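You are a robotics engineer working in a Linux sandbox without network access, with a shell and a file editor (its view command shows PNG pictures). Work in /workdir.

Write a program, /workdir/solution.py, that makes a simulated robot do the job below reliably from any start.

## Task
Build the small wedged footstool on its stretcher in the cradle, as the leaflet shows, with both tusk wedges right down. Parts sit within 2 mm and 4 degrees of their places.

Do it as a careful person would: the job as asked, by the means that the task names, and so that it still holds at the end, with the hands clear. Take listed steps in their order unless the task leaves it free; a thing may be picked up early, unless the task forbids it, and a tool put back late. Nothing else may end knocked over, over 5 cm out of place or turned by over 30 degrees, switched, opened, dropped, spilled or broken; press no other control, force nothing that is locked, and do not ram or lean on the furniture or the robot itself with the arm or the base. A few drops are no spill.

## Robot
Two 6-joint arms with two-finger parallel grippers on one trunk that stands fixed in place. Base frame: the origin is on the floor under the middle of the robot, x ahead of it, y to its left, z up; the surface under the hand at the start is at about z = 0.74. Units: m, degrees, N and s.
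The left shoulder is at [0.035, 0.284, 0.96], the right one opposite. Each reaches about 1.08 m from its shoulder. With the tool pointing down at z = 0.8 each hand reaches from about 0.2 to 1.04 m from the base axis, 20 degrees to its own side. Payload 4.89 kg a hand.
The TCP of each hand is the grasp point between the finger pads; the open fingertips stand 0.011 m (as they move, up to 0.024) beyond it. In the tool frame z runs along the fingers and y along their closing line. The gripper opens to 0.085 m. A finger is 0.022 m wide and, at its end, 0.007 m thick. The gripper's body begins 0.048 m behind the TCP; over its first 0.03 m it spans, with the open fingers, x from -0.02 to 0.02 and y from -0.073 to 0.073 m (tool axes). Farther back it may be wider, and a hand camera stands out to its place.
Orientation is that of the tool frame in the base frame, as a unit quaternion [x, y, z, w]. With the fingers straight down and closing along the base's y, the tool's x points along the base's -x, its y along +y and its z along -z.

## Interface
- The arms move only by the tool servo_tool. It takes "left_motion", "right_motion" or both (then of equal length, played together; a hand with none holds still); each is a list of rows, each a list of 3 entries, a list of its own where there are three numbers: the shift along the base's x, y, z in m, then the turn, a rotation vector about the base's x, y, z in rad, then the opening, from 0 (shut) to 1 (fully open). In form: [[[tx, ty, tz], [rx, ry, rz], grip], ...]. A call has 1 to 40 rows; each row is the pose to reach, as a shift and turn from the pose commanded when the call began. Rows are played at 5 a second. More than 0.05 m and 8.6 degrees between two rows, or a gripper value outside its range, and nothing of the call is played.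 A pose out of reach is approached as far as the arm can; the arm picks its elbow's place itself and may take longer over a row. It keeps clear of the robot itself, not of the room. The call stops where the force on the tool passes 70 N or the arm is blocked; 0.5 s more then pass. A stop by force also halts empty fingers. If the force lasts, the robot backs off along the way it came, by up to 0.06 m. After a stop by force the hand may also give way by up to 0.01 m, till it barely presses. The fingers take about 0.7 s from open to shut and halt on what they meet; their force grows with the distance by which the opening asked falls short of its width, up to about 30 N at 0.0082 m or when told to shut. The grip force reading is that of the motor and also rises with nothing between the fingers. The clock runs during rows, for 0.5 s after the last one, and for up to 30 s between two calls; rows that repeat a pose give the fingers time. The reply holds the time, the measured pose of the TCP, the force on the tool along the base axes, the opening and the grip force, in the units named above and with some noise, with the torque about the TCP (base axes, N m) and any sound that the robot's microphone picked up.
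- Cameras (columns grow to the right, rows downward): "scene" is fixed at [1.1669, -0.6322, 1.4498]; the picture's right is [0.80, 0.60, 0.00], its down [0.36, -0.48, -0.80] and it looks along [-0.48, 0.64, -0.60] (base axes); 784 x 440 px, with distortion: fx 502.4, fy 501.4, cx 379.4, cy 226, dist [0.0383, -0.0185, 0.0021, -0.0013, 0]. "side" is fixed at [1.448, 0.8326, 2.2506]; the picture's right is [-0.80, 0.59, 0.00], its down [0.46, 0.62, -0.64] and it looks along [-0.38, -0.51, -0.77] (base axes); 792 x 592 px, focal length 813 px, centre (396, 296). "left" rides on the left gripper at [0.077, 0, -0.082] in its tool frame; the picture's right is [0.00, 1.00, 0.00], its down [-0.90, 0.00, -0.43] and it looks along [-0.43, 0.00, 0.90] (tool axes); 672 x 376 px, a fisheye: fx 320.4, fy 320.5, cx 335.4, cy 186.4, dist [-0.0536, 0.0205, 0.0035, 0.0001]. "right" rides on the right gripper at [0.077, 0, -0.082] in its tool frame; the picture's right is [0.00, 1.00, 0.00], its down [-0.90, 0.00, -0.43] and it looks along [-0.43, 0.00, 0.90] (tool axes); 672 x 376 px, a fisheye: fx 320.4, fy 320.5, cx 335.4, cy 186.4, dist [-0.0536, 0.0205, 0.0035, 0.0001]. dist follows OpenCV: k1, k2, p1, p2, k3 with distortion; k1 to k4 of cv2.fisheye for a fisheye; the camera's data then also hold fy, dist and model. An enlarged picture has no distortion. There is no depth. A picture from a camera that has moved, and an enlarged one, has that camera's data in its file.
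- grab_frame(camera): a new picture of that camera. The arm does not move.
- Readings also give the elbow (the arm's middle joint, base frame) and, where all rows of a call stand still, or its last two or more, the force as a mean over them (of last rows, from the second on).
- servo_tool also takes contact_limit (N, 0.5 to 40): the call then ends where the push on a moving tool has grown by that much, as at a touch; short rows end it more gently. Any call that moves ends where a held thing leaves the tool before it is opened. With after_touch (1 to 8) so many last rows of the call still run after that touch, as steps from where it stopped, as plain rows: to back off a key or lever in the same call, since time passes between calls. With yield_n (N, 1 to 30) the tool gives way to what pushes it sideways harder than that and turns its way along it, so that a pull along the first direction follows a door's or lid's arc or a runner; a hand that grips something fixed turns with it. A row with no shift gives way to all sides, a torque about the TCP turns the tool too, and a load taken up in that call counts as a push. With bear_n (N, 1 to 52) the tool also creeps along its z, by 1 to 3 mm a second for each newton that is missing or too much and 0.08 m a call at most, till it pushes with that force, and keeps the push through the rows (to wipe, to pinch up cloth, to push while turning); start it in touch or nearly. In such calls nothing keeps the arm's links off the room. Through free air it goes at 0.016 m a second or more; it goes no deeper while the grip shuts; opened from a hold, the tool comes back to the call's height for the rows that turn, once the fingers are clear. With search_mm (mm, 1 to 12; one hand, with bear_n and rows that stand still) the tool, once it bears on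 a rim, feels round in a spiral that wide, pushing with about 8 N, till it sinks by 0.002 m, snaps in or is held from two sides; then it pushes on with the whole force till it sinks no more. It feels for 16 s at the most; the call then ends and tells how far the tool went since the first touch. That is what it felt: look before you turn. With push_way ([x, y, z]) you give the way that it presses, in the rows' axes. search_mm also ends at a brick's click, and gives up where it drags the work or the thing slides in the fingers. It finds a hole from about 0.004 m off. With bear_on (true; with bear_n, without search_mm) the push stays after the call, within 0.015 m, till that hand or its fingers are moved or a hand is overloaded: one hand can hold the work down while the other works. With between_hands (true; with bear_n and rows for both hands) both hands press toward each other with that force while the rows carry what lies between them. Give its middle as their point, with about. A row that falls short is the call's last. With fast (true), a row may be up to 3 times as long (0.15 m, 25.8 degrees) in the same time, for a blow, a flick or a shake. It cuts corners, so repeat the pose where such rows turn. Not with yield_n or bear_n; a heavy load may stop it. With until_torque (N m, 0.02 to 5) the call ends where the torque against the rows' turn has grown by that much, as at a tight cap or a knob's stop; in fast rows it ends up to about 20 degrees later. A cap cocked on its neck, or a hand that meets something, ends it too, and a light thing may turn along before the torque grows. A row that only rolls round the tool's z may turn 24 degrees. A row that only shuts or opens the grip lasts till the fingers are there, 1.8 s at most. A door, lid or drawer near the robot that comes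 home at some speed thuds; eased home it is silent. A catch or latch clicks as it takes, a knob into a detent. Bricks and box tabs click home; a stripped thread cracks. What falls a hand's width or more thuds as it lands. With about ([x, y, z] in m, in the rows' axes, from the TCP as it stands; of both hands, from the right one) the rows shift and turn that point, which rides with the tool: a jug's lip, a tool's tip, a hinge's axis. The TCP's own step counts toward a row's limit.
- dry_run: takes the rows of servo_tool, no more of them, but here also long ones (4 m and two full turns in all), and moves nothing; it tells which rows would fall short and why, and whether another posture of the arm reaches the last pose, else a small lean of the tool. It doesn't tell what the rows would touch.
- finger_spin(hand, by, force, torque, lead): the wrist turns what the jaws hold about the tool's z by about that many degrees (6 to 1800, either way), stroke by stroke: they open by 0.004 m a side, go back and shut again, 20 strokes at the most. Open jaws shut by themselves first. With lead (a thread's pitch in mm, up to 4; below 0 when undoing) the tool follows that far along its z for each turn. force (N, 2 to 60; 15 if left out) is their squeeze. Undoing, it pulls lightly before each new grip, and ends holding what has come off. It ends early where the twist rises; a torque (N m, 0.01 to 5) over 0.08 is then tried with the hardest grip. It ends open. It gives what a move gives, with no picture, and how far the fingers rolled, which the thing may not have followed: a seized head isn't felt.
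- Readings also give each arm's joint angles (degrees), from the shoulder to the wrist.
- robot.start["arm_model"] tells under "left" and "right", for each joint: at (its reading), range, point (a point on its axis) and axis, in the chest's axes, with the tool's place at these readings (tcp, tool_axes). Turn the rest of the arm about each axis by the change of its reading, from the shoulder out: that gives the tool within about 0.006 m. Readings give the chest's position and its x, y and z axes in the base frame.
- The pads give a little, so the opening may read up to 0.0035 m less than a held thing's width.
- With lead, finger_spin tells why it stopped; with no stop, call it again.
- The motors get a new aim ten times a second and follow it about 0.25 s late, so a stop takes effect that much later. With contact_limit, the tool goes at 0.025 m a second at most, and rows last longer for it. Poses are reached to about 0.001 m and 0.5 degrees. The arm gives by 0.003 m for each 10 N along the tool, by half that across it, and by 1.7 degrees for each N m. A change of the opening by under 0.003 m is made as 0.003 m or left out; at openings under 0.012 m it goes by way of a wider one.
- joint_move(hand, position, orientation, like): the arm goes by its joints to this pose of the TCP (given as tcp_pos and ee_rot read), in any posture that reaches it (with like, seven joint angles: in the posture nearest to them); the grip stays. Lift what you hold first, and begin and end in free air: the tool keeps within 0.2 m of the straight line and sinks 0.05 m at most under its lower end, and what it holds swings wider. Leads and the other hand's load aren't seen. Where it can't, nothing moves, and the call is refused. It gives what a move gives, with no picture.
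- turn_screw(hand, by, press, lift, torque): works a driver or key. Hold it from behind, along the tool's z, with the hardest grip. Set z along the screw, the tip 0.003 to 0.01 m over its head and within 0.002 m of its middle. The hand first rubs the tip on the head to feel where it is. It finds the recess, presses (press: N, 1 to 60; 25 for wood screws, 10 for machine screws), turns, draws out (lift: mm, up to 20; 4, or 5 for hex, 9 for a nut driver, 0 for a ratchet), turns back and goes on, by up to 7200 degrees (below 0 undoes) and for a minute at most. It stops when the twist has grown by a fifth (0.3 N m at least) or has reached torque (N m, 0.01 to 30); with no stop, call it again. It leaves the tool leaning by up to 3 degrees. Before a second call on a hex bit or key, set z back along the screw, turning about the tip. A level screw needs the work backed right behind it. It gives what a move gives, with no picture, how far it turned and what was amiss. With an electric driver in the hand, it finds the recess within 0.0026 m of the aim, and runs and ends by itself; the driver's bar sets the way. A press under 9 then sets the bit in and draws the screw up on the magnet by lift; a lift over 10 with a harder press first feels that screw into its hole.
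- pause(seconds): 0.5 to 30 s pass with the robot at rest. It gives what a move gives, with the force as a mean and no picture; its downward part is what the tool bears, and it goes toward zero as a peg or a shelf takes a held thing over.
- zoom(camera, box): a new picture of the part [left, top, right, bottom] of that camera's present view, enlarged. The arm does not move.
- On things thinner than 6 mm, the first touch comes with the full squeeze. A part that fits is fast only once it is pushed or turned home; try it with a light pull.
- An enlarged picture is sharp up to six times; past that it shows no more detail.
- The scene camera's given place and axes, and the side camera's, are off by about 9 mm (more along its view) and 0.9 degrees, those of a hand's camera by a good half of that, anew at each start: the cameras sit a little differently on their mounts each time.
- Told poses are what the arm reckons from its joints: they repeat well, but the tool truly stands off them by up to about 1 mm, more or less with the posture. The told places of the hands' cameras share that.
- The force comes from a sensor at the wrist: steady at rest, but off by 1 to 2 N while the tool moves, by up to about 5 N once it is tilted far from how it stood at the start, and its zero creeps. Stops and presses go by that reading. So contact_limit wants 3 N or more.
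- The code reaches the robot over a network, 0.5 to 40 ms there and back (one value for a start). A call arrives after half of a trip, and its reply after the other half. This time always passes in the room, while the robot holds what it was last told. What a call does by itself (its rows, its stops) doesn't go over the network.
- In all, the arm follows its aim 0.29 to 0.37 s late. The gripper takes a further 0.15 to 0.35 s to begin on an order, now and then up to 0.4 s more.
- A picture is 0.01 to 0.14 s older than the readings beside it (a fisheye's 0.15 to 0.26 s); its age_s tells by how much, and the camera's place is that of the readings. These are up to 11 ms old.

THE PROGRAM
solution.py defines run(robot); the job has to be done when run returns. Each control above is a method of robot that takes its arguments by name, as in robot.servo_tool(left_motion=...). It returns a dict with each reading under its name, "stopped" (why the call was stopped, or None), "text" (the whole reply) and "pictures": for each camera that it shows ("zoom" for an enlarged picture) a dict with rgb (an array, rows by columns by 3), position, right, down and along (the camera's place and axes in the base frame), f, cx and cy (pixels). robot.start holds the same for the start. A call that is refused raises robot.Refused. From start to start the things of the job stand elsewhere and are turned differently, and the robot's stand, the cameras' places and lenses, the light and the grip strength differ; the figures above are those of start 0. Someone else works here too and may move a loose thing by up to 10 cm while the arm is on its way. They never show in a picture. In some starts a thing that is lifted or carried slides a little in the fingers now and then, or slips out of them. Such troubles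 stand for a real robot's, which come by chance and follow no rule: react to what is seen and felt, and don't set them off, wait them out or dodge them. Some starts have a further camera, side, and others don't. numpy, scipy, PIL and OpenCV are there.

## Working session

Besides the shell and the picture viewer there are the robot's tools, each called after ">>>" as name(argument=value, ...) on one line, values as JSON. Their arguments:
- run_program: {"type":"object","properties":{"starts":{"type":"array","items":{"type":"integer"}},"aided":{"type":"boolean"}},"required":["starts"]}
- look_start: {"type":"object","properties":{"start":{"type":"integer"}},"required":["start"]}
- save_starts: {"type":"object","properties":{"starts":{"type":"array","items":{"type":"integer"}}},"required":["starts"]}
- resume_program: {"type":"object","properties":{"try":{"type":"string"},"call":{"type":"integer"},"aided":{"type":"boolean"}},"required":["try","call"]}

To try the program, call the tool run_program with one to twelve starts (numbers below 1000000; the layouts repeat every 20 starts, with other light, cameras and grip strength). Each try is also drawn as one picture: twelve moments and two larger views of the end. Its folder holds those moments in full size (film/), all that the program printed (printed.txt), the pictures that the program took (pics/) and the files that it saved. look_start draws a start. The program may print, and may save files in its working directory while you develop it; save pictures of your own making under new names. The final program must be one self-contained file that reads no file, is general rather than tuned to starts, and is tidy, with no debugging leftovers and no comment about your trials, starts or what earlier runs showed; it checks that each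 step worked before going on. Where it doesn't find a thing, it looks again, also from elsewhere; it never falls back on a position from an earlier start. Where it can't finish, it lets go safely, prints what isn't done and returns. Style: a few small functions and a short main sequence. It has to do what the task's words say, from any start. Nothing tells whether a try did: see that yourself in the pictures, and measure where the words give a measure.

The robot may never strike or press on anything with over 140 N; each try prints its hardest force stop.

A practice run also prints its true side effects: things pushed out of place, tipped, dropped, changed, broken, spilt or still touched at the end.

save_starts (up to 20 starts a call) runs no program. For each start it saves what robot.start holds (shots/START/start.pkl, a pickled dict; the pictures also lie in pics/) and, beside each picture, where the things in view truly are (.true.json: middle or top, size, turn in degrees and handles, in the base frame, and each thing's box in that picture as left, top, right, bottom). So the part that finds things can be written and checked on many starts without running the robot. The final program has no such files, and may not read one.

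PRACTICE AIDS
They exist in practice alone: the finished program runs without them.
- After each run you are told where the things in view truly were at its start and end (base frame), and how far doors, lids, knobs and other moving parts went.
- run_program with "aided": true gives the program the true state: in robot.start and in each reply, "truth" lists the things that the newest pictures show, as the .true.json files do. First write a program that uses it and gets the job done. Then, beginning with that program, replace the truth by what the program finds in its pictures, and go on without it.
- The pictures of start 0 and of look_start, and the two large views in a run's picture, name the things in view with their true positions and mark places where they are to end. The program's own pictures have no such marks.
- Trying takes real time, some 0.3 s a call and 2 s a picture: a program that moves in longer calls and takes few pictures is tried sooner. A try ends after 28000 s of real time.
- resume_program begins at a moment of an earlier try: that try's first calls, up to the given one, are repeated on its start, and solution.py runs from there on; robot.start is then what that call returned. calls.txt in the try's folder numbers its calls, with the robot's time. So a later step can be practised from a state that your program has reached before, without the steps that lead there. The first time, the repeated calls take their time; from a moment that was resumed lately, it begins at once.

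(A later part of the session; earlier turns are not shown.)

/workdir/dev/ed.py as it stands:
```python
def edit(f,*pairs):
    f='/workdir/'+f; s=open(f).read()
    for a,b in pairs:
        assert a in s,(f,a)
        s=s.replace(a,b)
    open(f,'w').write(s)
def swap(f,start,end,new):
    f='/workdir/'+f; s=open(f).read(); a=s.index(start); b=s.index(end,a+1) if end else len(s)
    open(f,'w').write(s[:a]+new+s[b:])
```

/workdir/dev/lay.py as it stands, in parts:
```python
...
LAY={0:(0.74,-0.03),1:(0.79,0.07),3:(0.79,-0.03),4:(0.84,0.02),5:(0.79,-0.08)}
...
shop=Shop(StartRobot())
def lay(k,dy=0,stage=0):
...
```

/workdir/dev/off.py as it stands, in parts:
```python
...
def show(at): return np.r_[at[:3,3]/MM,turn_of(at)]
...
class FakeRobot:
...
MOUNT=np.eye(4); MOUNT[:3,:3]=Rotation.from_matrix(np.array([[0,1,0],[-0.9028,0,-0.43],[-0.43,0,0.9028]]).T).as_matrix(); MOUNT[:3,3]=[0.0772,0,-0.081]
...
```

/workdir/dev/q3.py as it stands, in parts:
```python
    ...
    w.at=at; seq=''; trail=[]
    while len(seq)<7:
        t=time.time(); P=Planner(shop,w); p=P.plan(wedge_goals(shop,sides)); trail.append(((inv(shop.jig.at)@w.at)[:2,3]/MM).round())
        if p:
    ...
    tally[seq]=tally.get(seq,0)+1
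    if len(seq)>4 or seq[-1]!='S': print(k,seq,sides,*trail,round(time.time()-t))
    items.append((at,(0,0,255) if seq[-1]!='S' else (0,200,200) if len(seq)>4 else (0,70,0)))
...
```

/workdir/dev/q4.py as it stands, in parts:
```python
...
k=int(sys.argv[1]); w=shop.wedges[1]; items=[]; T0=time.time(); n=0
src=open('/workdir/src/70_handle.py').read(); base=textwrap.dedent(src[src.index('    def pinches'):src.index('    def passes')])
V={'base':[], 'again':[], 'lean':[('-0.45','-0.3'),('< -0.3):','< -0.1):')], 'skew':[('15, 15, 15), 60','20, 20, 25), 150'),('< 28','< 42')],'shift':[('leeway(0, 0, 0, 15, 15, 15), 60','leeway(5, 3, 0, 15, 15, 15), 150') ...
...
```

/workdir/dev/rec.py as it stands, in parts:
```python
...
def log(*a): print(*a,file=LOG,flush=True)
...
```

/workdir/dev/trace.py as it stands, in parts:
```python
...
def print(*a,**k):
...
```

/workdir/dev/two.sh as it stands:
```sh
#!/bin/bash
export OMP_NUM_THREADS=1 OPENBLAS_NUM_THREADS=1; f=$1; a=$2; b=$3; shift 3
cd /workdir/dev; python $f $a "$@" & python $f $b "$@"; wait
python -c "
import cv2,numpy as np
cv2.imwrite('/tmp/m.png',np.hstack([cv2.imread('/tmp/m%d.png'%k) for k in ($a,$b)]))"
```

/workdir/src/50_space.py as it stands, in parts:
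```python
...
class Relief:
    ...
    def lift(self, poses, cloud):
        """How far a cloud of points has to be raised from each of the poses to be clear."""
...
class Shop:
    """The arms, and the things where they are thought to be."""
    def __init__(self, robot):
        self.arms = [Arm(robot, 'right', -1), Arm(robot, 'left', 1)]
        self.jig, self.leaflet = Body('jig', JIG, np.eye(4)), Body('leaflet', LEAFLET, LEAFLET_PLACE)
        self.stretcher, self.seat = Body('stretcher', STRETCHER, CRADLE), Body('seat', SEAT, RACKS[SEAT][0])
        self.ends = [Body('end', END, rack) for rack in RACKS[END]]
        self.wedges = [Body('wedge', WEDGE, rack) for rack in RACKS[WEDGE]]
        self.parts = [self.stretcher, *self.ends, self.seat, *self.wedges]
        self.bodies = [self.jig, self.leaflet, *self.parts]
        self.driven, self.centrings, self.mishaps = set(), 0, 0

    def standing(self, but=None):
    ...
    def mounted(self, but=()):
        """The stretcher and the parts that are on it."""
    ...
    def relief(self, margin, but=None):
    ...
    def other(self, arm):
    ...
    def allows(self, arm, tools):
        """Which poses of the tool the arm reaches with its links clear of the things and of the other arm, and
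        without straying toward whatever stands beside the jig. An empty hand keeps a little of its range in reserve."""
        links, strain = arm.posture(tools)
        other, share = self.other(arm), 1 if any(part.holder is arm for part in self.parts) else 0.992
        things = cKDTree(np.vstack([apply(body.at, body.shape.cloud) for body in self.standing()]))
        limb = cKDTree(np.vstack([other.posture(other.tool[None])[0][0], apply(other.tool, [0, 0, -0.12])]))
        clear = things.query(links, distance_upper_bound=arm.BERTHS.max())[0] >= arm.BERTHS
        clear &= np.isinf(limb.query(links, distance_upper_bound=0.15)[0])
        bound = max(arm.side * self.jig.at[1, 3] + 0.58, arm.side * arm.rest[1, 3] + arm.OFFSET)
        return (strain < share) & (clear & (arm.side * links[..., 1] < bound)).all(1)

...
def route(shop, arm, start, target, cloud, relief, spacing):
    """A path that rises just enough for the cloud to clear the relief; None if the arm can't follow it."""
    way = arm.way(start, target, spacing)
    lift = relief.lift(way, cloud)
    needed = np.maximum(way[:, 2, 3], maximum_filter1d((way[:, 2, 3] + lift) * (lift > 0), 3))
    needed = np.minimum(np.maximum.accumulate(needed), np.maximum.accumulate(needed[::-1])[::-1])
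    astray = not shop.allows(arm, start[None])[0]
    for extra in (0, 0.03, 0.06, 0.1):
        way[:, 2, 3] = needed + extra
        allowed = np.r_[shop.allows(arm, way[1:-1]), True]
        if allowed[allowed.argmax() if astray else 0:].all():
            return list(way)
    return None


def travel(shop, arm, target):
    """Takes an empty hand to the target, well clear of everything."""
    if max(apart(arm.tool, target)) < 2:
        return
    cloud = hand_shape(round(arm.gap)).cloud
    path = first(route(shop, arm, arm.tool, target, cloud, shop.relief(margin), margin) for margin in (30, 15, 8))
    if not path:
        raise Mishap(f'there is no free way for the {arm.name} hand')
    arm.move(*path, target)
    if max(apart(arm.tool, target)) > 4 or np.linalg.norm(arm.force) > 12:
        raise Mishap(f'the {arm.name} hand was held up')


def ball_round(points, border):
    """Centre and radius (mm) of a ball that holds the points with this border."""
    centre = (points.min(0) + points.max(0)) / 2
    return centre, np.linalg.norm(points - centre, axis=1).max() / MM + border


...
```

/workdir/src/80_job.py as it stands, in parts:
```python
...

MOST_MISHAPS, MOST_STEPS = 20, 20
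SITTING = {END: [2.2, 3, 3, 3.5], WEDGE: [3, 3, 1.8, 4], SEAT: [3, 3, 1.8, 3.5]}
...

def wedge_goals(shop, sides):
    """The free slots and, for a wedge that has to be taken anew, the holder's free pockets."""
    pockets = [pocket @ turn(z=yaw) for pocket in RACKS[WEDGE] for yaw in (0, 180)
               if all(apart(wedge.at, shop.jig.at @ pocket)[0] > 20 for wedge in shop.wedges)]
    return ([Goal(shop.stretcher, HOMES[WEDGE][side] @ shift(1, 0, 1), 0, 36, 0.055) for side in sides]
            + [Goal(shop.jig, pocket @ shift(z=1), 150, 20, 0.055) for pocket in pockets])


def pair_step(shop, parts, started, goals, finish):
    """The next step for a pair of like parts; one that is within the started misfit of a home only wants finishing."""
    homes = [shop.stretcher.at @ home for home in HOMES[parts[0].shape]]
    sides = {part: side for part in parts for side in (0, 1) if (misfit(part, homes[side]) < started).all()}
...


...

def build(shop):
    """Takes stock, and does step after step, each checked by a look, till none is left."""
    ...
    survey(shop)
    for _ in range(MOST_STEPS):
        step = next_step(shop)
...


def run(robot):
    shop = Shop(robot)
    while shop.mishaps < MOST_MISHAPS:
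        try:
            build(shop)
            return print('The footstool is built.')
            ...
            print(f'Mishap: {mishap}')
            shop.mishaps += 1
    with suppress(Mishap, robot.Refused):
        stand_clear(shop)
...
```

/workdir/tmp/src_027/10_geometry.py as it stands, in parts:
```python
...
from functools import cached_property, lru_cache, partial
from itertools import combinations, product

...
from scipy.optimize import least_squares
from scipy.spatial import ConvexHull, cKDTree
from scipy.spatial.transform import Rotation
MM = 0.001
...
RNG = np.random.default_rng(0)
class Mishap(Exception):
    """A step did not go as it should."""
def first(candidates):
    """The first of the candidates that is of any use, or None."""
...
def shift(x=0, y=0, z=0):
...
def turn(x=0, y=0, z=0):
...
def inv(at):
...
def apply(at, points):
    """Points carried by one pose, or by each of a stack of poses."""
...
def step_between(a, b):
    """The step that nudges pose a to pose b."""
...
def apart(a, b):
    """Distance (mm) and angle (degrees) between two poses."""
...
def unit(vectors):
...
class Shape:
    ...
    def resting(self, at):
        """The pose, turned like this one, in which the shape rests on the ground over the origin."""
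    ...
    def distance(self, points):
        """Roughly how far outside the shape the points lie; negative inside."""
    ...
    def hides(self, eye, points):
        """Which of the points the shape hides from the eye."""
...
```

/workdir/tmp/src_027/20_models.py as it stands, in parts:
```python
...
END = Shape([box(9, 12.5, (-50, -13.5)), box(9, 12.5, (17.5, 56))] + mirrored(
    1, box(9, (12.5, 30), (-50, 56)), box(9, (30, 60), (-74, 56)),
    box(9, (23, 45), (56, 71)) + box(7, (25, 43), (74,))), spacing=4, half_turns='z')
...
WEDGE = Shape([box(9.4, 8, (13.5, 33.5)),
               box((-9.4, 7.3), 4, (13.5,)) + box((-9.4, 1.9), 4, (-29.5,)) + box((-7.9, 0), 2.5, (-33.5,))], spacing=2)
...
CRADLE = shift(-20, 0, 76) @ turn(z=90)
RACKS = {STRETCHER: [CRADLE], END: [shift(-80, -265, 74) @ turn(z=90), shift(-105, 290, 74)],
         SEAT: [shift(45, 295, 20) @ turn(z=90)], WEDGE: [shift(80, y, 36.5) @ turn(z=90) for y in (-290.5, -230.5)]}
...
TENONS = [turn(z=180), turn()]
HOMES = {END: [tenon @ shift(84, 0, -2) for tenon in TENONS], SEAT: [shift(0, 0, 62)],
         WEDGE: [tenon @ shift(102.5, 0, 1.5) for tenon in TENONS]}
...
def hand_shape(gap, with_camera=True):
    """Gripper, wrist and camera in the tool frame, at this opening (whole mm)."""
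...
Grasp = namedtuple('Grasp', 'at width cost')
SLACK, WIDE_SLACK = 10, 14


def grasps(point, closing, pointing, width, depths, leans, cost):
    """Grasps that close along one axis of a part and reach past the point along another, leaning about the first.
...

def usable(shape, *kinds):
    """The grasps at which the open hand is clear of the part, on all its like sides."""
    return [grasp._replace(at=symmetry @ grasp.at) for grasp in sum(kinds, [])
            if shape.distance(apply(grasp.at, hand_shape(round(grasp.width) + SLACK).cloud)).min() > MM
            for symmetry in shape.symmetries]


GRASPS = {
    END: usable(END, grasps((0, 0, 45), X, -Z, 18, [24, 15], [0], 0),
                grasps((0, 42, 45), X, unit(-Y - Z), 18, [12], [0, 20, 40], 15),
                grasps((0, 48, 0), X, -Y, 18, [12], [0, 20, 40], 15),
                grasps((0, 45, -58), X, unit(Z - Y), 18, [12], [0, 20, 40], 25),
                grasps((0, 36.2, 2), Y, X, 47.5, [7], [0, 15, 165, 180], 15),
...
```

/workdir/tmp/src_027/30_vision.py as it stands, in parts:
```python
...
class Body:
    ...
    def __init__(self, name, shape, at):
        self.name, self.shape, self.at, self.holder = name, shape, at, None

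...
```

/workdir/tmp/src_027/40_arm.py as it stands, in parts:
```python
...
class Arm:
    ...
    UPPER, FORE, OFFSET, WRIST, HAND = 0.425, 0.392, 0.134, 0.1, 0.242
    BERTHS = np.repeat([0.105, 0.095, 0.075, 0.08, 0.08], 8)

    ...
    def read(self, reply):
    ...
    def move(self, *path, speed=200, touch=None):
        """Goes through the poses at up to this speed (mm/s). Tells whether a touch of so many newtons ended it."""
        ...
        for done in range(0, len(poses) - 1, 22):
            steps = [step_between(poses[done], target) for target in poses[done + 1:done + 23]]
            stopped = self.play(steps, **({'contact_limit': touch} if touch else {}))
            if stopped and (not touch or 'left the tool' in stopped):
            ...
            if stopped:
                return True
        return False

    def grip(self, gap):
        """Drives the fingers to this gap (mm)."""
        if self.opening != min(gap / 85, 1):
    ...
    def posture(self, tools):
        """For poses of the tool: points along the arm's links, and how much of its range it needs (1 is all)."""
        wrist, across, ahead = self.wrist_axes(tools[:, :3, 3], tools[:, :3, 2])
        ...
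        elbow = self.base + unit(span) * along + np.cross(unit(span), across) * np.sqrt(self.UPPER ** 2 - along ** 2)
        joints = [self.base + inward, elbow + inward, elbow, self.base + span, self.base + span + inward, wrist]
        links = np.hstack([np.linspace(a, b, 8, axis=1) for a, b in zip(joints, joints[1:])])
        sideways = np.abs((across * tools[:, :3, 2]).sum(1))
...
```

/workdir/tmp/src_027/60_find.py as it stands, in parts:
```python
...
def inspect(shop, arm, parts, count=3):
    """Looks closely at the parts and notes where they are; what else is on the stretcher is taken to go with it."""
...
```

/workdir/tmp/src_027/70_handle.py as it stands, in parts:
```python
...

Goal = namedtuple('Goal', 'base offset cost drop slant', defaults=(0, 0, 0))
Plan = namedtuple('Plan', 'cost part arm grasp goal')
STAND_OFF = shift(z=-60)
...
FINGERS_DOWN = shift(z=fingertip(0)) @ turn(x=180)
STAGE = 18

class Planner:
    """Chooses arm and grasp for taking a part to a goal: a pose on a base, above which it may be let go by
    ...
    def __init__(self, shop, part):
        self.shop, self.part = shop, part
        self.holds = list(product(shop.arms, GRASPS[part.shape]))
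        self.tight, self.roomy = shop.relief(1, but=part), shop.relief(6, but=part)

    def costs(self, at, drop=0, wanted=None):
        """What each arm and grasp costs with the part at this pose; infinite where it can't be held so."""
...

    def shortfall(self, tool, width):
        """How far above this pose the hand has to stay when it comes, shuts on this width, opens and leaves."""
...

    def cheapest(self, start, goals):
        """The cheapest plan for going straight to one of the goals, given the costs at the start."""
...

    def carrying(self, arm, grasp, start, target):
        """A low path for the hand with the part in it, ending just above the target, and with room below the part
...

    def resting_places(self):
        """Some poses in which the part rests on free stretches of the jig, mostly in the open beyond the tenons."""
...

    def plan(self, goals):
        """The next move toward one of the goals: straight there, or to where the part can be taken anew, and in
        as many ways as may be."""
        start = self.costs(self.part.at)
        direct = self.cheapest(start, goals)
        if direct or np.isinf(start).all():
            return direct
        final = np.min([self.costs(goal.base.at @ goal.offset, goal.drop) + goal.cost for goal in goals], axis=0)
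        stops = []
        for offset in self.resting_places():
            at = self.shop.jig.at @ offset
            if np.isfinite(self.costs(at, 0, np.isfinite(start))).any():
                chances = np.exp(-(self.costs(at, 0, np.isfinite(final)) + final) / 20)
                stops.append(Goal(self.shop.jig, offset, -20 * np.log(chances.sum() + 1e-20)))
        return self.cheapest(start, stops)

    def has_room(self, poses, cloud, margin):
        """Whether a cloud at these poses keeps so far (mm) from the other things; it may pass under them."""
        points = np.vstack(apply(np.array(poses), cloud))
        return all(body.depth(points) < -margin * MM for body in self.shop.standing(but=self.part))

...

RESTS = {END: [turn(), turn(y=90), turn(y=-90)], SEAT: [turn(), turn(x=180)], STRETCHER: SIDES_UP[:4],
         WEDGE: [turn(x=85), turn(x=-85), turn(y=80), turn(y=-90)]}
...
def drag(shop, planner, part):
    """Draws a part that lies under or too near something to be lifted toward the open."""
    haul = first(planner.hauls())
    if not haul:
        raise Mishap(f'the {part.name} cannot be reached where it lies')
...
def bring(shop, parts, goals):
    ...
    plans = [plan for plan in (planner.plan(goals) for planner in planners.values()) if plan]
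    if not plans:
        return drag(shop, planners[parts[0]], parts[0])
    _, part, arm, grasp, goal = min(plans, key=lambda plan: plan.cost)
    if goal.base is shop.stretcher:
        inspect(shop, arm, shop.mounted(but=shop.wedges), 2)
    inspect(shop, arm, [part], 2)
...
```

```bash
cd /workdir && cp -r src tmp/src_028 && cd dev && cat > /tmp/e.py <<'E'
from ed import *
edit('src/40_arm.py',
("[0.105, 0.095, 0.075, 0.08, 0.08], 8)","[0.105, 0.095, 0.075, 0.08, 0.08, 0, 0], 8)"),
("""        joints = [self.base + inward, elbow + inward, elbow, self.base + span, self.base + span + inward, wrist]
""","""        joints = [self.base + inward, elbow + inward, elbow, self.base + span, self.base + span + inward, wrist,
                  tools[:, :3, 3], (tools @ self.mount)[:, :3, 3]]
"""),
('''"""For poses of the tool: points along the arm's links, and how much of its range it needs (1 is all)."""''',
 '''"""For poses of the tool: points along the arm out to its camera, and what share of its range it needs."""'''),
("""            steps = [step_between(poses[done], target) for target in poses[done + 1:done + 23]]
            stopped""","""            targets = poses[done + 1:done + 23]
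            steps = [step_between(poses[done], target) for target in targets]
            stopped"""),
("""                return True
        return False
""","""                return True
            if apart(self.tool, targets[-1])[0] > 15:
                raise Mishap(f'the {self.name} hand fell short')
        return False
"""))
edit('src/50_space.py',
("cKDTree(np.vstack([other.posture(other.tool[None])[0][0], apply(other.tool, [0, 0, -0.12])]))","cKDTree(other.posture(other.tool[None])[0][0])"),
("distance_upper_bound=0.15","distance_upper_bound=0.17"),
("""    astray = not shop.allows(arm, start[None])[0]
""","""    astray, strain = not shop.allows(arm, start[None])[0], arm.posture(start[None])[1][0]
"""),
("if allowed[allowed.argmax() if astray else 0:].all():","if allowed[allowed.argmax() if astray else 0:].all() and arm.posture(way)[1].max() < max(strain, 1) + 0.005:"))
swap('src/50_space.py','def travel','def ball_round','''def travel(shop, arm, target):
    """Takes an empty hand to the target, well clear of everything, and by way of its rest if need be."""
    if max(apart(arm.tool, target)) < 2:
        return
    cloud = hand_shape(round(arm.gap)).cloud
    for stops in ([arm.tool, target], [arm.tool, arm.rest, target]):
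        legs = [first(route(shop, arm, start, end, cloud, shop.relief(margin), margin) for margin in (30, 15, 8))
                for start, end in zip(stops, stops[1:])]
        if all(legs):
            break
    else:
        raise Mishap(f'there is no free way for the {arm.name} hand')
    arm.move(*sum(legs, []), target)
    if max(apart(arm.tool, target)) > 4 or np.linalg.norm(arm.force) > 12:
        raise Mishap(f'the {arm.name} hand was held up')


''')
swap('src/70_handle.py','    def plan(self','    def has_room','''    def plan(self, goals):
        """The next move toward one of the goals: straight there, or to where the part can be taken anew, in as
        many ways and with as few further stops as may be."""
        start = self.costs(self.part.at)
        direct = self.cheapest(start, goals)
        if direct or np.isinf(start).all():
            return direct
        jig, offsets = self.shop.jig, list(self.resting_places())
        stops = np.reshape([self.costs(jig.at @ offset) for offset in offsets], (-1, len(start)))
        in_hand = np.min([self.costs(goal.base.at @ goal.offset, goal.drop) + goal.cost for goal in goals], axis=0)
        for _ in range(4):
            onward = -20 * np.log(np.exp(-(stops + in_hand) / 20).sum(1) + 1e-50)
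            in_hand = np.min([in_hand, *(stops + onward[:, None] + STOP_COST)], axis=0)
        return self.cheapest(start, [Goal(jig, offset, cost) for offset, cost in zip(offsets, onward)])

''')
edit('src/70_handle.py',("STAGE = 18","STAGE, STOP_COST = 18, 150"))
edit('src/80_job.py',("pocket @ shift(z=1), 150,","pocket @ shift(z=1), STOP_COST,"),
("pockets = [pocket @ turn(z=yaw) for pocket in RACKS[WEDGE] for yaw in (0, 180)\n","pockets = [pocket @ way for pocket in RACKS[WEDGE] for way in (turn(), shift(-1.5) @ turn(z=180))\n"))
E
PYTHONPATH=.:$PYTHONPATH python /tmp/e.py; cat > /tmp/r.py <<'E'
from off import *
R=[]
for g in GRASPS[WEDGE]:
    eye=apply(g.at,[0.077,0,-0.082])[0]; h=WEDGE.hides(eye,WEDGE.edges); h2=h|hand_shape(round(g.width),False).hides(np.array([0.077,0,-0.082]),apply(inv(g.at),WEDGE.edges))
    R.append((round(np.degrees(np.arccos(abs(unit(eye-[0,0,0.02*np.sign(eye[2])])[2])))),round(1-h.mean(),2),(~h2).sum(),round(np.ptp(WEDGE.edges[~h2,2])/MM),show(g.at).round().astype(int).tolist(),round(g.cost)))
for r in sorted(R)[:75:2]: print(*r)
print(sorted(R,key=lambda r:r[3])[25:60:3])
E
PYTHONPATH=.:$PYTHONPATH python /tmp/r.py
```

```text
0 0.49 106 48 [-16, 0, -41, 0, 35, 0] 75
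1 0.13 34 0 [14, 0, 43, 0, -145, 0] 48
1 0.14 36 1 [0, 14, 43, 107, -107, 34] 48
1 0.49 106 48 [-18, 0, -43, 0, 35, 0] 81
2 0.14 36 1 [0, -12, 41, -107, -107, -34] 30
2 0.14 36 1 [12, 0, 41, 0, -145, 0] 42
2 0.49 78 48 [-3, 14, -42, 27, 27, -87] 81
2 0.6 103 48 [-3, -12, -39, -27, 27, 87] 87
3 0.14 36 1 [-10, 0, 38, 172, 0, 54] 24
3 0.14 36 1 [0, 10, 38, 107, -107, 34] 36
3 0.49 96 47 [10, 0, -41, -54, 0, 172] 87
3 0.61 103 50 [-3, -10, -37, -27, 27, 87] 81
4 0.42 106 63 [14, 0, 38, 0, -149, 0] 20
7 0.25 63 20 [0, -13, 36, -101, -101, -42] 26
7 0.42 106 63 [-13, 0, 36, 166, 0, 69] 26
8 0.25 63 20 [0, -15, 38, -101, -101, -42] 32
8 0.42 106 63 [-15, 0, 38, 166, 0, 69] 32
9 0.24 62 20 [17, 0, 40, 0, -135, 0] 50
9 0.25 63 20 [0, 17, 40, 101, -101, 42] 50
11 0.42 106 63 [12, 0, 39, 0, -156, 0] 18
12 0.59 104 67 [14, 0, -37, -76, 0, 163] 90
12 0.67 109 67 [-3, 14, -34, 39, 39, -84] 72
13 0.67 110 67 [-3, -16, -35, -39, 39, 84] 90
14 0.56 94 67 [-19, 0, -35, 0, 50, 0] 72
14 0.67 111 67 [-3, 18, -37, 39, 39, -84] 84
16 0.31 80 63 [-8, 0, 46, 177, 0, 31] 32
16 0.34 86 63 [-7, 0, 43, 177, 0, 31] 26
16 0.37 93 63 [0, 8, 46, 116, -116, 21] 44
16 0.37 95 63 [0, 7, 43, 116, -116, 21] 38
16 0.42 106 63 [8, 0, 46, 0, -160, 0] 44
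17 0.35 88 63 [-6, 0, 40, 177, 0, 31] 20
17 0.37 95 63 [0, -15, 34, -94, -94, -49] 29
17 0.37 95 63 [0, 6, 40, 116, -116, 21] 32
17 0.42 106 63 [-15, 0, 34, 160, 0, 83] 29
18 0.35 90 63 [17, 0, 35, 0, -125, 0] 47
18 0.38 97 63 [0, -19, 37, -94, -94, -49] 41
18 0.38 97 63 [0, 17, 35, 94, -94, 49] 47
18 0.42 106 63 [-20, 0, 37, 160, 0, 83] 41
[(2, np.float64(0.6), np.int64(103), 48, [-3, 12, -39, 27, 27, -87], 75), (2, np.float64(0.49), np.int64(78), 48, [-3, -14, -42, -27, 27, 87], 93), (1, np.float64(0.49), np.int64(106), 48, [-18, 0, -43, 0, 35, 0], 81), (89, np.float64(0.37), np.int64(72), 54, [-14, 0, 12, 76, 0, 163], 48), (89, np.float64(0.37), np.int64(78), 58, [14, 0, 12, 0, -50, 0], 60), (88, np.float64(0.4), np.int64(86), 60, [-18, 0, 8, 76, 0, 163], 60), (4, np.float64(0.42), np.int64(106), 63, [14, 0, 38, 0, -149, 0], 20), (18, np.float64(0.42), np.int64(106), 63, [10, 0, 40, 0, -163, 0], 16), (16, np.float64(0.31), np.int64(80), 63, [-2, 0, 39, 176, 0, 37], 6), (17, np.float64(0.42), np.int64(106), 63, [6, 0, 40, 0, -160, 0], 32), (17, np.float64(0.35), np.int64(88), 63, [-6, 0, 40, 177, 0, 31], 20), (16, np.float64(0.42), np.int64(106), 63, [7, 0, 43, 0, -160, 0], 38)]
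```

```bash
cd /workdir/dev && cat > /tmp/e.py <<'E'
from ed import *
swap('src/20_models.py','def usable','GRASPS = {','''def usable(shape, *kinds):
    """The grasps at which the open hand is clear of the part, on all its like sides. Those that show the camera
    little of the part cost more."""
    found = []
    for at, width, cost in sum(kinds, []):
        if shape.distance(apply(at, hand_shape(round(width) + SLACK).cloud)).min() > MM:
            blind = shape.hides(apply(at, LENS)[0], shape.edges).mean() > 0.72
            found += [Grasp(symmetry @ at, width, cost + 120 * blind) for symmetry in shape.symmetries]
    return found


''')
edit('src/20_models.py',("SLACK, WIDE_SLACK = 10, 14\n","SLACK, WIDE_SLACK = 10, 14\nLENS = np.array([77, 0, -82]) * MM\n"))
E
PYTHONPATH=.:$PYTHONPATH python /tmp/e.py; cat > /tmp/r.py <<'E'
from ov import *
for s,G in GRASPS.items():
    h=np.array([s.hides(apply(g.at,LENS)[0],s.edges).mean() for g in G]); print(len(G),(h>0.72).sum(),h.max().round(2),h[0].round(2))
# least distance between the arms in recorded pictures
for d in sorted(glob.glob('/workdir/runs/028_*')):
    r=FakeRobot(d); shop=Shop(r); D=[]
    for a in shop.arms: a.mount=MOUNT
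    for rec in r.recs:
        for a in shop.arms: a.read(rec)
        A,B=(a.posture(a.tool[None])[0][0] for a in shop.arms); D.append((round(cKDTree(A).query(B)[0].min(),3),rec['tag']))
    print(d[-3:],*sorted(D)[0])
E
PYTHONPATH=.:$PYTHONPATH python /tmp/r.py; cat q1.py; nproc
```

```text
162 46 0.85 0.6
398 22 0.87 0.56
168 48 0.91 0.43
80 0 0.71 0.6
301 0.124 inspect
302 0.151 inspect
303 0.227 inspect
304 0.171 inspect
305 0.166 inspect
306 0.151 inspect
307 0.167 inspect
308 0.153 inspect
309 0.166 inspect
321 0.155 inspect
323 0.208 inspect
324 0.245 inspect
# which fallen wedges can be taken directly
from lay import *
def falls(k,n,seed=0):
    R=np.random.default_rng(seed+k); lay(k,0,1); w=shop.wedges[1]; J=shop.jig.at; rel=shop.relief(0,w)
    segs=np.array([[80,-230,-125,-165],[-125,-165,-125,165],[-125,165,-20,102],[-20,115,-20,102],[80,-290,-40,-180],[-40,-180,-20,-102],[-20,-115,-20,-102]]); wt=np.array([2,3,2,1,2,1.5,1]); out=[]
    while len(out)<n:
        s=segs[R.choice(len(segs),p=wt/wt.sum())]; p0=s[:2]+R.random()*(s[2:]-s[:2])
        for _ in range(50):
            p=p0+R.normal(size=2)*27
            L=shift(*p)@WEDGE.resting(turn(z=R.uniform(0,360))@RESTS[WEDGE][R.integers(4)]); pts=apply(J@shift(z=0.5)@L,WEDGE.cloud)
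            if all(b.depth(pts)<0 for b in shop.standing(w)): out.append(J@L); break
    return out
def draw(k,items):
    im=np.zeros((900,500,3),'u1'); J=shop.jig.at
    def px(p): q=apply(inv(J),p)/MM; return np.int32(np.c_[q[:,0]+250,450-q[:,1]])
    for b in shop.standing(shop.wedges[1]):
        for c in b.shape.solids: cv2.polylines(im,[cv2.convexHull(px(apply(b.at,c)))],True,(120,120,120))
    for at,col in items:
        for c in WEDGE.solids: cv2.polylines(im,[cv2.convexHull(px(apply(at,c)))],True,col)
    cv2.imwrite('/tmp/m%d.png'%k,cv2.rotate(im,cv2.ROTATE_90_COUNTERCLOCKWISE)[110:480,200:800])
if __name__=='__main__':
    k=int(sys.argv[1]); w=shop.wedges[1]; items=[]; t=time.time(); ok=0
    for at in falls(k,150):
        w.at=at; P=Planner(shop,w); good=np.isfinite(P.costs(at)).any(); ok+=good
        items.append((at,(0,70,0) if good else (0,0,255)))
    print(k,ok,len(items),time.time()-t); draw(k,items)
2
```

```bash
cd /workdir/dev && cat > /tmp/e.py <<'E'
from ed import *
edit('src/20_models.py',("blind = shape.hides(apply(at, LENS)[0], shape.edges).mean() > 0.72","blind = np.ptp(shape.edges[~shape.hides(apply(at, LENS)[0], shape.edges)], axis=0).max() < 30 * MM"))
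E
PYTHONPATH=.:$PYTHONPATH python /tmp/e.py; cat > /tmp/r.py <<'E'
from lay import *
print([sum(g.cost>119+0 for g in G) for G in GRASPS.values()])
for k in LAY:
  for side in (0,1):
    lay(k,0,1); arm,helper=shop.arms[side],shop.arms[1-side]; cr=shop.jig.at@CRADLE; o=[]
    for d in (63,0,-5):
        at=cr@HOMES[END][side]@shift(d)
        g=min(grasps((0,0,45),X,-Z,18,[15],[0],0),key=lambda g:(at@g.at)[0,0]); arm.tool=at@g.at
        helper.tool=cr@TENONS[1-side]@shift(128,0,-5)@turn(y=12)@shift(11.9,0,-3)@FINGERS_DOWN
        A,B=(a.posture(a.tool[None])[0][0] for a in shop.arms); o.append(cKDTree(A).query(B)[0].min().round(3))
    print(k,side,*o)
E
PYTHONPATH=.:$PYTHONPATH python /tmp/r.py; ./two.sh q3.py 4 1 520 3
```

```text
[np.int64(0), np.int64(22), np.int64(0), np.int64(0)]
0 0 0.294 0.231 0.226
0 1 0.294 0.231 0.226
1 0 0.294 0.231 0.226
1 1 0.294 0.231 0.226
3 0 0.294 0.231 0.226
3 1 0.294 0.231 0.226
4 0 0.294 0.231 0.226
4 1 0.294 0.231 0.226
5 0 0.294 0.231 0.226
5 1 0.294 0.231 0.226
4 rrrrrrp {np.int64(1)} [-84. 149.] [-91. 182.] [-68. 199.] [-52. 260.] [-90. 116.] [ -32. -200.] [ -27. -178.] 0
4 drrrrrr {np.int64(1)} [-16.  97.] [-24. 126.] [-69. 158.] [-52. 197.] [-69. 159.] [-109.  161.] [-49. 242.] 14
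4 ppppppp {np.int64(1)} [ -24. -172.] [  80. -232.] [  80. -292.] [  80. -232.] [  80. -292.] [  80. -232.] [  80. -292.] 0
4 rrrrrrr {np.int64(0)} [-25. 131.] [-88. 139.] [-87. 139.] [-110.  139.] [-48. 181.] [-73. 163.] [-113. -159.] 15
4 {'drrS': 2, 'rrrrrrp': 1, 'drrrrrr': 1, 'ppppppp': 1, 'drpS': 2, 'rrS': 1, 'rrpS': 1, 'pS': 1, 'rrrrrrr': 1, 'dpS': 1, 'rS': 1} worst 23
1 drppppp {np.int64(1)} [-20. 105.] [-91. 176.] [ -68. -198.] [  80. -232.] [  80. -292.] [  80. -232.] [  80. -292.] 0
1 drrpS {0, 1} [  47. -191.] [  -3. -278.] [  12. -301.] [  10. -339.] [  80. -230.] 0
1 {'drpS': 3, 'drppppp': 1, 'rrS': 3, 'rpS': 3, 'rrpS': 3, 'rS': 3, 'S': 1, 'drrpS': 1, 'drS': 1, 'ddrS': 1, 'pS': 1} worst 40
```

```bash
cd /workdir/dev && cat > /tmp/e.py <<'E'
from ed import *
edit('src/10_geometry.py',("from scipy.spatial import Convex","from scipy.sparse.csgraph import dijkstra\nfrom scipy.spatial import Convex"))
swap('src/70_handle.py','    def costs(self','    def shortfall','''    def costs(self, at, drop=0):
        """What each arm and grasp costs with the part at this pose; infinite where it can't be held so."""
        costs = np.full(len(self.holds), np.inf)
        for arm in self.shop.arms:
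            chosen = np.flatnonzero([owner is arm and (at @ grasp.at)[2, 2] < -0.45 for owner, grasp in self.holds])
            tools = at @ np.reshape([self.holds[i][1].at for i in chosen], (-1, 4, 4))
            reached = self.shop.allows(arm, np.vstack([tools, tools @ STAND_OFF])).reshape(2, -1).all(0)
            for i, tool, strain in zip(chosen[reached], tools[reached], arm.posture(tools[reached])[1]):
                grasp = self.holds[i][1]
                short = self.shortfall(tool, grasp.width) / MM
                if short <= drop:
                    costs[i] = grasp.cost / 2 + 60 * (1 + tool[2, 2]) + 30 * strain + 2 * short
        return costs

''')
swap('src/70_handle.py','    def cheapest(self','    def carrying','''    def cheapest(self, origin, goals):
        """The cheapest plan for going straight from this pose to one of the goals; mishaps vary the choice."""
        start, plans = self.costs(origin), []
        for goal in goals:
            at = goal.base.at @ goal.offset
            distance, angle = apart(origin, at)
            costs = start + self.costs(at, goal.drop) + distance / 20 + angle / 10
            costs += RNG.uniform(0, 4 * min(self.shop.mishaps, 5), len(costs))
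            plans += [Plan(cost, self.part, *hold, goal) for cost, hold in zip(costs, self.holds) if cost < np.inf]
        for plan in sorted(plans, key=lambda plan: plan.cost)[:20]:
            tools = (at @ plan.grasp.at for at in (origin, plan.goal.base.at @ plan.goal.offset))
            if self.carrying(plan.arm, plan.grasp, *tools):
                return plan
        return None

''')
swap('src/70_handle.py','    def resting_places(self','    def has_room','''    def stops(self):
        """Where the part can be left to be taken anew: on free stretches of the jig, mostly in the open beyond the
        tenons, and a wedge in a free pocket of its holder. They stay the same till the next mishap."""
        jig, shape, crowded = self.shop.jig, self.part.shape, self.shop.relief(12, but=self.part)
        grid, chance = list(product(range(-110, 111, 20), range(0, 361, 20))), np.random.default_rng(self.shop.mishaps)
        for side, yaw, half in product(RESTS[shape], np.arange(0, 360, 22.5), (-1, 1)):
            spots = sorted(grid, key=lambda spot: np.hypot(spot[0] + 40, spot[1] - 220) + chance.uniform(0, 600))
            offsets = np.array([shift(x, y * half) for x, y in spots]) @ shape.resting(turn(z=yaw) @ side)
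            free = crowded.lift(jig.at @ shift(z=13) @ offsets, shape.edges) == 0
            free &= (np.abs(apply(offsets, shape.corners)[..., :2]) < [0.185, 0.44]).all((1, 2))
            yield from (Goal(jig, offset) for offset in offsets[free][:2])
        for pocket, way in product(RACKS[WEDGE], (turn(), shift(-1.5) @ turn(z=180))):
            if shape is WEDGE and all(apart(wedge.at, jig.at @ pocket)[0] > 20 for wedge in self.shop.wedges):
                yield Goal(jig, pocket @ way @ shift(z=1), 20, SLANT)

    def plan(self, goals):
        """The next move toward one of the goals: straight there, or the first of a chain with few stops, at each
        of which the part can be taken anew in many ways."""
        direct, start = self.cheapest(self.part.at, goals), self.costs(self.part.at)
        if direct or np.isinf(start).all():
            return direct
        places = [*goals, *self.stops()]
        poses = np.array([place.base.at @ place.offset for place in places] + [self.part.at])
        taking = np.array([self.costs(at) for at in poses])
        putting = [self.costs(at, place.drop) if place.drop else costs for place, at, costs in zip(places, poses, taking)]
        choice = np.exp(-taking / 20) @ np.exp(-np.array([*putting, start]) / 20).T
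        spans = np.linalg.norm(poses[:, None, :3, 3] - poses[:, :3, 3], axis=2) / MM
        legs = np.where(choice > 0, STOP_COST - 20 * np.log(choice + 1e-30) + spans / 10, np.inf)
        for _ in range(60):
            costs, onward, _ = dijkstra(legs.T, indices=range(len(goals)), return_predecessors=True, min_only=True)
            here, chain = -1, []
            while onward[here] >= 0 and all(chain):
                chain.append(self.cheapest(poses[here], [places[onward[here]]]))
                leg, here = (here, onward[here]), onward[here]
            if all(chain):
                return chain and chain[0]._replace(cost=costs[-1])
            legs[leg] = np.inf
        return None

''')
edit('src/70_handle.py',("'base offset cost drop slant', defaults=(0, 0, 0)","'base offset drop slant', defaults=(0, 0)"),("STAGE, STOP_COST = 18, 150","STAGE, STOP_COST, SLANT = 18, 150, 0.055"))
swap('src/80_job.py','def wedge_goals','def pair_step','''def wedge_goals(shop, sides):
    """Where a wedge is let go before it is driven down: with its blade in a free slot."""
    return [Goal(shop.stretcher, HOMES[WEDGE][side] @ shift(1, 0, 1), 36, SLANT) for side in sides]


''')
edit('dev/q3.py',("k=int(sys.argv[1]);","""MEMO={}; _costs=Planner.costs; _stops=Planner.stops; _cheap=Planner.cheapest; N=[0]
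def key(s): return b''.join(b.at.tobytes() for b in shop.standing(s.part))
def costs(s,at,drop=0):
    k=key(s),at.tobytes(),drop
    if k not in MEMO: MEMO[k]=_costs(s,at,drop)
    return MEMO[k].copy()
def stops(s):
    if key(s) not in MEMO: MEMO[key(s)]=list(_stops(s))
    return MEMO[key(s)]
def cheap(*a): N[0]+=1; return _cheap(*a)
Planner.costs=costs; Planner.stops=stops; Planner.cheapest=cheap
k=int(sys.argv[1]);"""),("*trail,round(time.time()-t))","*trail,round(time.time()-t),N,flush=True)"),("t=time.time(); P=","N[0]=0; t=time.time(); P="))
E
PYTHONPATH=.:$PYTHONPATH python /tmp/e.py; ./two.sh q3.py 4 1 500 3
```

```text
4 rrppS {np.int64(1)} [-84. 149.] [-110. -159.] [ -30. -180.] [  80. -292.] [  80. -290.] 0 [1]
1 X {np.int64(1)} [-20. 105.] 19 [1]
4 ddddddd {0, 1} [-32. 142.] [-129.  167.] [-114.  193.] [-129.  167.] [-107.  189.] [-122.  163.] [-130.  192.] 4 [1]
4 X {0, 1} [ -7. 101.] 16 [1]
4 rpppS {np.int64(1)} [  20. -198.] [ -11. -197.] [  80. -232.] [  80. -292.] [  80. -290.] 0 [1]
4 ddddddd {np.int64(0)} [-22. 103.] [-48. 200.] [-40. 229.] [-40. 289.] [-40. 259.] [-40. 229.] [-40. 289.] 2 [1]
1 X {np.int64(1)} [-15. -78.] 12 [1]
4 ddddddd {np.int64(0)} [-34. 115.] [-49. 173.] [-109.  173.] [-124.  199.] [-132.  228.] [-132.  198.] [-124.  169.] 6 [1]
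1 drrpS {0, 1} [-76. 123.] [-76. 183.] [ -29. -199.] [ -31. -199.] [  80. -230.] 0 [1]
1 drppS {np.int64(1)} [ -36. -162.] [ -88. -192.] [ -28. -181.] [  80. -292.] [  80. -290.] 0 [1]
1 drrpS {0, 1} [ -41. -135.] [ -91. -222.] [ -71. -199.] [ -30. -199.] [  80. -230.] 0 [1]
4 drrrS {np.int64(1)} [-136.  103.] [-136.  203.] [-71. 200.] [-109. -183.] [-106. -183.] 0 [1]
4 rrppS {np.int64(1)} [-103.  146.] [-111. -160.] [ -28. -181.] [  80. -292.] [  80. -290.] 0 [1]
1 X {0, 1} [-95.  95.] 55 [1]
4 ddddddd {0, 1} [-160.   99.] [-110.  186.] [-125.  212.] [-125.  182.] [-110.  208.] [-102.  179.] [-124.  200.] 4 [1]
4 rrppS {np.int64(1)} [-104.  158.] [-111. -158.] [ -28. -181.] [  80. -292.] [  80. -290.] 0 [1]
4 drrppS {np.int64(1)} [-16. 103.] [-86. 174.] [-108. -160.] [ -30. -181.] [  80. -292.] [  80. -290.] 0 [1]
1 rrppS {np.int64(1)} [-136.  -87.] [-112. -181.] [ -88. -180.] [  80. -292.] [  80. -290.] 0 [1]
4 drrpS {np.int64(1)} [-113.   45.] [-128.   19.] [ -31. -199.] [ -31. -201.] [  80. -230.] 0 [1]
4 drrpS {np.int64(0)} [-114.  -26.] [-122.    3.] [ -32. -200.] [ -30. -202.] [  80. -230.] 0 [1]
4 X {np.int64(0)} [-11.  91.] 14 [1]
4 drppS {np.int64(1)} [-99.  36.] [-107.    7.] [ -71. -361.] [  80. -292.] [  80. -290.] 0 [1]
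1 X {0, 1} [-10. 100.] 19 [1]
1 {'drpS': 21, 'X': 4, 'rS': 27, 'rpS': 23, 'rrpS': 7, 'S': 6, 'ddrS': 1, 'pS': 6, 'rrS': 4, 'drS': 7, 'rppS': 3, 'drrpS': 2, 'drppS': 1, 'drrS': 1, 'dpS': 2, 'rrppS': 1, 'ppS': 2} worst 34
4 ddddddd {np.int64(0)} [-68. 174.] [-128.  174.] [-99. 181.] [-128.  174.] [-99. 181.] [-129.  181.] [-99. 181.] 5 [1]
4 {'dS': 2, 'rrppS': 3, 'drrS': 3, 'pppS': 1, 'drpS': 11, 'rS': 23, 'drS': 4, 'rrpS': 5, 'pS': 6, 'dpS': 2, 'ddddddd': 5, 'X': 2, 'rpppS': 1, 'rpS': 14, 'S': 5, 'rppS': 1, 'rrS': 2, 'drrrS': 1, 'ppS': 1, 'drrppS': 1, 'drrpS': 2, 'drppS': 1} worst 46
```

```bash
cd /workdir/dev && cat > /tmp/e.py <<'E'
from ed import *
edit('src/70_handle.py',("""            if shape is WEDGE and all(apart(wedge.at, jig.at @ pocket)[0] > 20 for wedge in self.shop.wedges):
""","""            if shape is WEDGE and all(apart(body.at, jig.at @ pocket)[0] > 20 for body in self.others):
"""),
("        self.shop, self.part = shop, part\n","        self.shop, self.part, self.others = shop, part, shop.standing(but=part)\n"),
("for body in self.shop.standing(but=self.part))","for body in self.others)"))
E
PYTHONPATH=.:$PYTHONPATH python /tmp/e.py; cat > q6.py <<'E'
# connectivity of the regrasp graph
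from lay import *
k=int(sys.argv[1]); lay(k,0,1); w=shop.wedges[1]; P=Planner(shop,w); goals=wedge_goals(shop,[0,1])
places=[*goals,*P.stops()]; poses=np.array([p.base.at@p.offset for p in places])
T=np.array([P.costs(a) for a in poses]); U=np.array([P.costs(a,p.drop) if p.drop else c for p,a,c in zip(places,poses,T)])
A=np.isfinite(T).astype(float)@np.isfinite(U).T>0
def cls(p):
    if p.base is shop.stretcher: return 'S%d'%(p.offset[0,3]>0)
    if p.drop: return 'P+' if p.offset[1,0]>0 else 'P-'
    return ['f+','f-','sl','bk'][np.argmin([np.linalg.norm(p.offset[2,:3]-r[2,:3]) for r in RESTS[WEDGE]])]+'RL'[int(p.offset[1,3]>0)]
C=np.array([cls(p) for p in places]); N=sorted(set(C))
out=['layout %d '%k+' '.join('%5s'%n for n in N)]
for a in N: out.append('%8s '%a+' '.join('%5d'%A[np.ix_(C==a,C==b)].any(1).sum() for b in N))
print('\n'.join(out)); cv2.imwrite('/tmp/m%d.png'%k,np.zeros((9,9,3),'u1'))
E
./two.sh q6.py 4 1; ./two.sh q6.py 0 5
```

```text
layout 4    P+    P-    S0    S1   bkL   bkR   f+L   f+R   f-L   f-R   slL   slR
      P+     1     0     1     1     0     0     0     1     0     0     0     1
      P-     0     1     1     0     0     1     0     0     0     1     0     0
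      S0     0     1     1     0     0     1     0     0     0     0     0     0
      S1     0     0     0     1     1     0     0     0     0     0     0     0
     bkL     0     0     0     4    27     0     0     0     0     0     0     0
     bkR     0     5     7     0     0    32     0     0     0     0     0     0
     f+L     0     0     0     0     0     0    23    13     0     0     0     0
     f+R     4     0     0     3     0     0     1    30     0     0     0     0
     f-L     0     0     0     0     0     0     0     0    24    18     0     0
     f-R     0     6     0     0     0     0     0     0    18    30     0     0
     slL     0     0     0     0     0     0     0     0     0     0    26     0
     slR     7     0     0     0     0     0     0     0     0     0     0    30
layout 1    P+    P-    S0    S1   bkL   bkR   f+L   f+R   f-L   f-R   slL   slR
      P+     1     1     1     1     0     0     0     1     0     0     0     1
      P-     1     1     1     0     0     1     0     0     0     1     0     0
      S0     1     1     1     0     0     1     0     0     0     0     0     0
      S1     0     0     0     1     1     0     0     0     0     0     0     0
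     bkL     0     0     0     5    28    27     0     0     0     0     0     0
     bkR     0     8     8     0    19    32     0     0     0     0     0     0
     f+L     0     0     0     0     0     0    24    23     0     0     0     0
     f+R     4     0     0     3     0     0    22    31     0     0     0     0
     f-L     0     0     0     0     0     0     0     0    24    24     0     0
     f-R     0     7     0     0     0     0     0     0    22    31     0     0
     slL     0     0     0     0     0     0     0     0     0     0    26    26
     slR    12     0     0     0     0     0     0     0     0     0    21    31
layout 5    P+    P-    S0    S1   bkL   bkR   f+L   f+R   f-L   f-R   slL   slR
      P+     1     1     1     1     0     1     0     1     0     0     0     1
      P-     1     1     1     1     0     1     0     0     0     1     0     1
      S0     1     1     1     0     0     1     0     0     0     0     0     0
      S1     0     0     0     1     1     0     0     0     0     0     0     0
     bkL     0     0     0     6    27    24     0     0     0     0     0     0
     bkR     6     6     8     0    32    32     0     0     0     0     0     0
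     f+L     0     0     0     2     0     0    23    19     0     0     0     0
     f+R     4     0     0     3     0     0    30    31     0     0     0     0
     f-L     0     0     0     0     0     0     0     0    24    20     0     0
     f-R     0     7     0     0     0     0     0     0    30    31     0     0
     slL     0     0     0     0     0     0     0     0     0     0    27    24
     slR     7     7     0     0     0     0     0     0     0     0    28    31
layout 0    P+    P-    S0    S1   bkL   bkR   f+L   f+R   f-L   f-R   slL   slR
      P+     1     1     1     1     0     1     0     1     0     0     0     1
      P-     1     1     1     1     0     1     0     0     0     1     0     1
      S0     1     1     1     1     0     1     0     0     0     0     0     0
      S1     1     1     1     1     1     0     0     0     0     0     0     0
     bkL     0     0     0     5    28    28     0     0     0     0     0     0
     bkR     7     7     8     0    32    32     0     0     0     0     0     0
     f+L     0     0     0     0     0     0    24    23     0     0     0     0
     f+R     4     0     0     3     0     0    31    32     0     0     0     0
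     f-L     0     0     0     0     0     0     0     0    25    25     0     0
     f-R     0     7     0     0     0     0     0     0    30    31     0     0
     slL     0     0     0     0     0     0     0     0     0     0    27    27
     slR     7     7     0     0     0     0     0     0     0     0    28    31
```

```bash
cd /workdir/dev && cat > /tmp/e.py <<'E'
from ed import *
swap('src/70_handle.py','    def stops(self','        for pocket, way','''    def stops(self):
        """Where the part can be left to be taken anew: on free stretches of the jig, and a wedge in a free pocket
        of its holder. They stay the same for several tries."""
        jig, shape, crowded = self.shop.jig, self.part.shape, self.shop.relief(12, but=self.part)
        grid = np.array(list(product(range(-130, 111, 20), range(-360, 361, 20))))
        spots, chance = np.array([shift(x, y) for x, y in grid]), np.random.default_rng(self.part.tries // 6)
        for side, yaw in product(RESTS[shape], np.arange(0, 360, 22.5)):
            offsets = spots @ shape.resting(turn(z=yaw) @ side)
            free = crowded.lift(jig.at @ shift(z=13) @ offsets, shape.edges) == 0
            free &= (np.abs(apply(offsets, shape.corners)[..., :2]) < [0.185, 0.44]).all((1, 2))
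            for *middle, radius in CLEARINGS:
                remoteness = np.linalg.norm(grid[free] - middle - radius * chance.uniform(-1, 1, 2), axis=1)
                yield from (Goal(jig, offset) for offset in offsets[free][np.argsort(remoteness)[:1]])
''')
edit('src/70_handle.py',("RESTS = {END:","CLEARINGS = [(-130, -130, 30), (-130, 130, 30), (-30, -200, 50), (-50, 180, 50), (-40, -280, 80), (-40, 280, 80)]\nRESTS = {END:"),
("4 * min(self.shop.mishaps, 5)","3 * min(self.part.tries, 7)"),("mishaps vary the choice","later tries vary the choice"),
("""    if not plans:
        return drag""","""    if not plans:
        parts[0].tries += 1
        return drag"""),
("""    if goal.base is shop.stretcher:
        inspect(shop, arm, shop.mounted(but=shop.wedges), 2)""","""    part.tries += 1
    if goal.base is shop.stretcher:
        inspect(shop, arm, shop.mounted(but=shop.wedges), 2)"""),
("""        putting = [self.costs(at, place.drop) if place.drop else costs for place, at, costs in zip(places, poses, taking)]
""","""        putting = [self.costs(poses[i], place.drop) if place.drop else taking[i] for i, place in enumerate(places)]
"""))
edit('src/70_handle.py',("""        parts[0].tries += 1
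        return drag""","""        return drag"""),
('''to be lifted toward the open."""
''','''to be lifted toward the open."""
    part.tries += 1
'''))
edit('src/30_vision.py',("self.name, self.shape, self.at, self.holder = name, shape, at, None","self.name, self.shape, self.at, self.holder, self.tries = name, shape, at, None, 0"))
edit('src/50_space.py',("self.driven, self.centrings, self.mishaps = set(), 0, 0","self.driven, self.centrings = set(), 0"))
edit('src/10_geometry.py',("import combinations, product","import combinations, islice, product"))
edit('src/80_job.py',("MOST_MISHAPS, MOST_STEPS = 20, 20","MOST_STEPS = 120"),
("def build(shop):","def build(shop, budget):"),("for _ in range(MOST_STEPS):","for _ in islice(budget, 20):"),
("""    shop = Shop(robot)
    while shop.mishaps < MOST_MISHAPS:
        try:
            build(shop)""","""    shop, budget = Shop(robot), iter(range(MOST_STEPS))
    for _ in budget:
        try:
            build(shop, budget)"""),("            shop.mishaps += 1\n",""))
E
PYTHONPATH=.:$PYTHONPATH python /tmp/e.py; time ./two.sh q6.py 4 1
```

```text
layout 4    P+    P-    S0    S1   bkL   bkR   f+L   f+R   f-L   f-R   slL   slR
      P+     1     0     1     1     0     0     0     1     0     0     0     1
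      P-     0     1     1     0     0     1     0     0     0     1     0     0
      S0     0     1     1     0     0     1     0     0     0     0     0     0
      S1     0     0     0     1     1     0     0     0     0     0     0     0
     bkL     0     0     0     6    47    41     0     0     0     0     0     0
     bkR     0     6     9     0    44    48     0     0     0     0     0     0
     f+L     0     0     0     0     0     0    41    41     0     0     0     0
     f+R    10     0     0     6     0     0    43    44     0     0     0     0
     f-L     0     0     5     0     0     0     0     0    42    41     0     0
     f-R     0    10     0     0     0     0     0     0    39    41     0     0
     slL     0     0     0     0     0     0     0     0     0     0    39    30
     slR    10     0     0     0     0     0     0     0     0     0    30    42
layout 1    P+    P-    S0    S1   bkL   bkR   f+L   f+R   f-L   f-R   slL   slR
      P+     1     1     1     1     0     0     0     1     0     0     0     1
      P-     1     1     1     0     0     1     0     0     0     1     0     0
      S0     1     1     1     0     0     1     0     0     0     0     0     0
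      S1     0     0     0     1     1     0     0     0     0     0     0     0
     bkL     0     0     0     6    47    45     0     0     0     0     0     0
     bkR     0    14    14     0    46    48     0     0     0     0     0     0
     f+L     0     0     0     0     0     0    43    43     0     0     0     0
     f+R    11     0     0     6     0     0    43    44     0     0     0     0
     f-L     0     0     5     0     0     0     0     0    44    42     0     0
     f-R     0    12     0     0     0     0     0     0    41    42     0     0
     slL     0     0     0     0     0     0     0     0     0     0    40    37
     slR    14     0     0     0     0     0     0     0     0     0    38    44
real	0m26.872s
user	0m51.619s
sys	0m0.301s
```

```bash
cd /workdir/dev && sed -i 's/len(seq)>4 or seq/len(seq)>5 or seq/; s/while len(seq)<7/while len(seq)<9/' q3.py && ./two.sh q3.py 4 5 520 4
```

```text
5 X {0, 1} [ -6. 111.] 19 [1]
5 X {0, 1} [-73.  -2.] 14 [1]
5 X {0, 1} [-38. -69.] 9 [1]
4 X {0, 1} [-42. -55.] 15 [1]
4 X {0, 1} [ 1. 68.] 10 [1]
5 X {np.int64(1)} [-23. 108.] 18 [1]
4 {'rS': 20, 'rppS': 2, 'dppS': 3, 'drpS': 11, 'drS': 14, 'drrS': 3, 'pS': 3, 'rpS': 18, 'rrS': 7, 'X': 2, 'rrpS': 2, 'drppS': 3, 'drrpS': 1, 'S': 2, 'ppS': 1} worst 70
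5 X {0, 1} [-40. 105.] 29 [1]
5 {'rS': 32, 'drS': 10, 'rrS': 3, 'X': 5, 'rpS': 22, 'S': 5, 'pS': 7, 'drpS': 13, 'dpS': 4, 'rrpS': 3, 'ddrS': 1, 'dS': 2, 'drrpS': 1} worst 64
```

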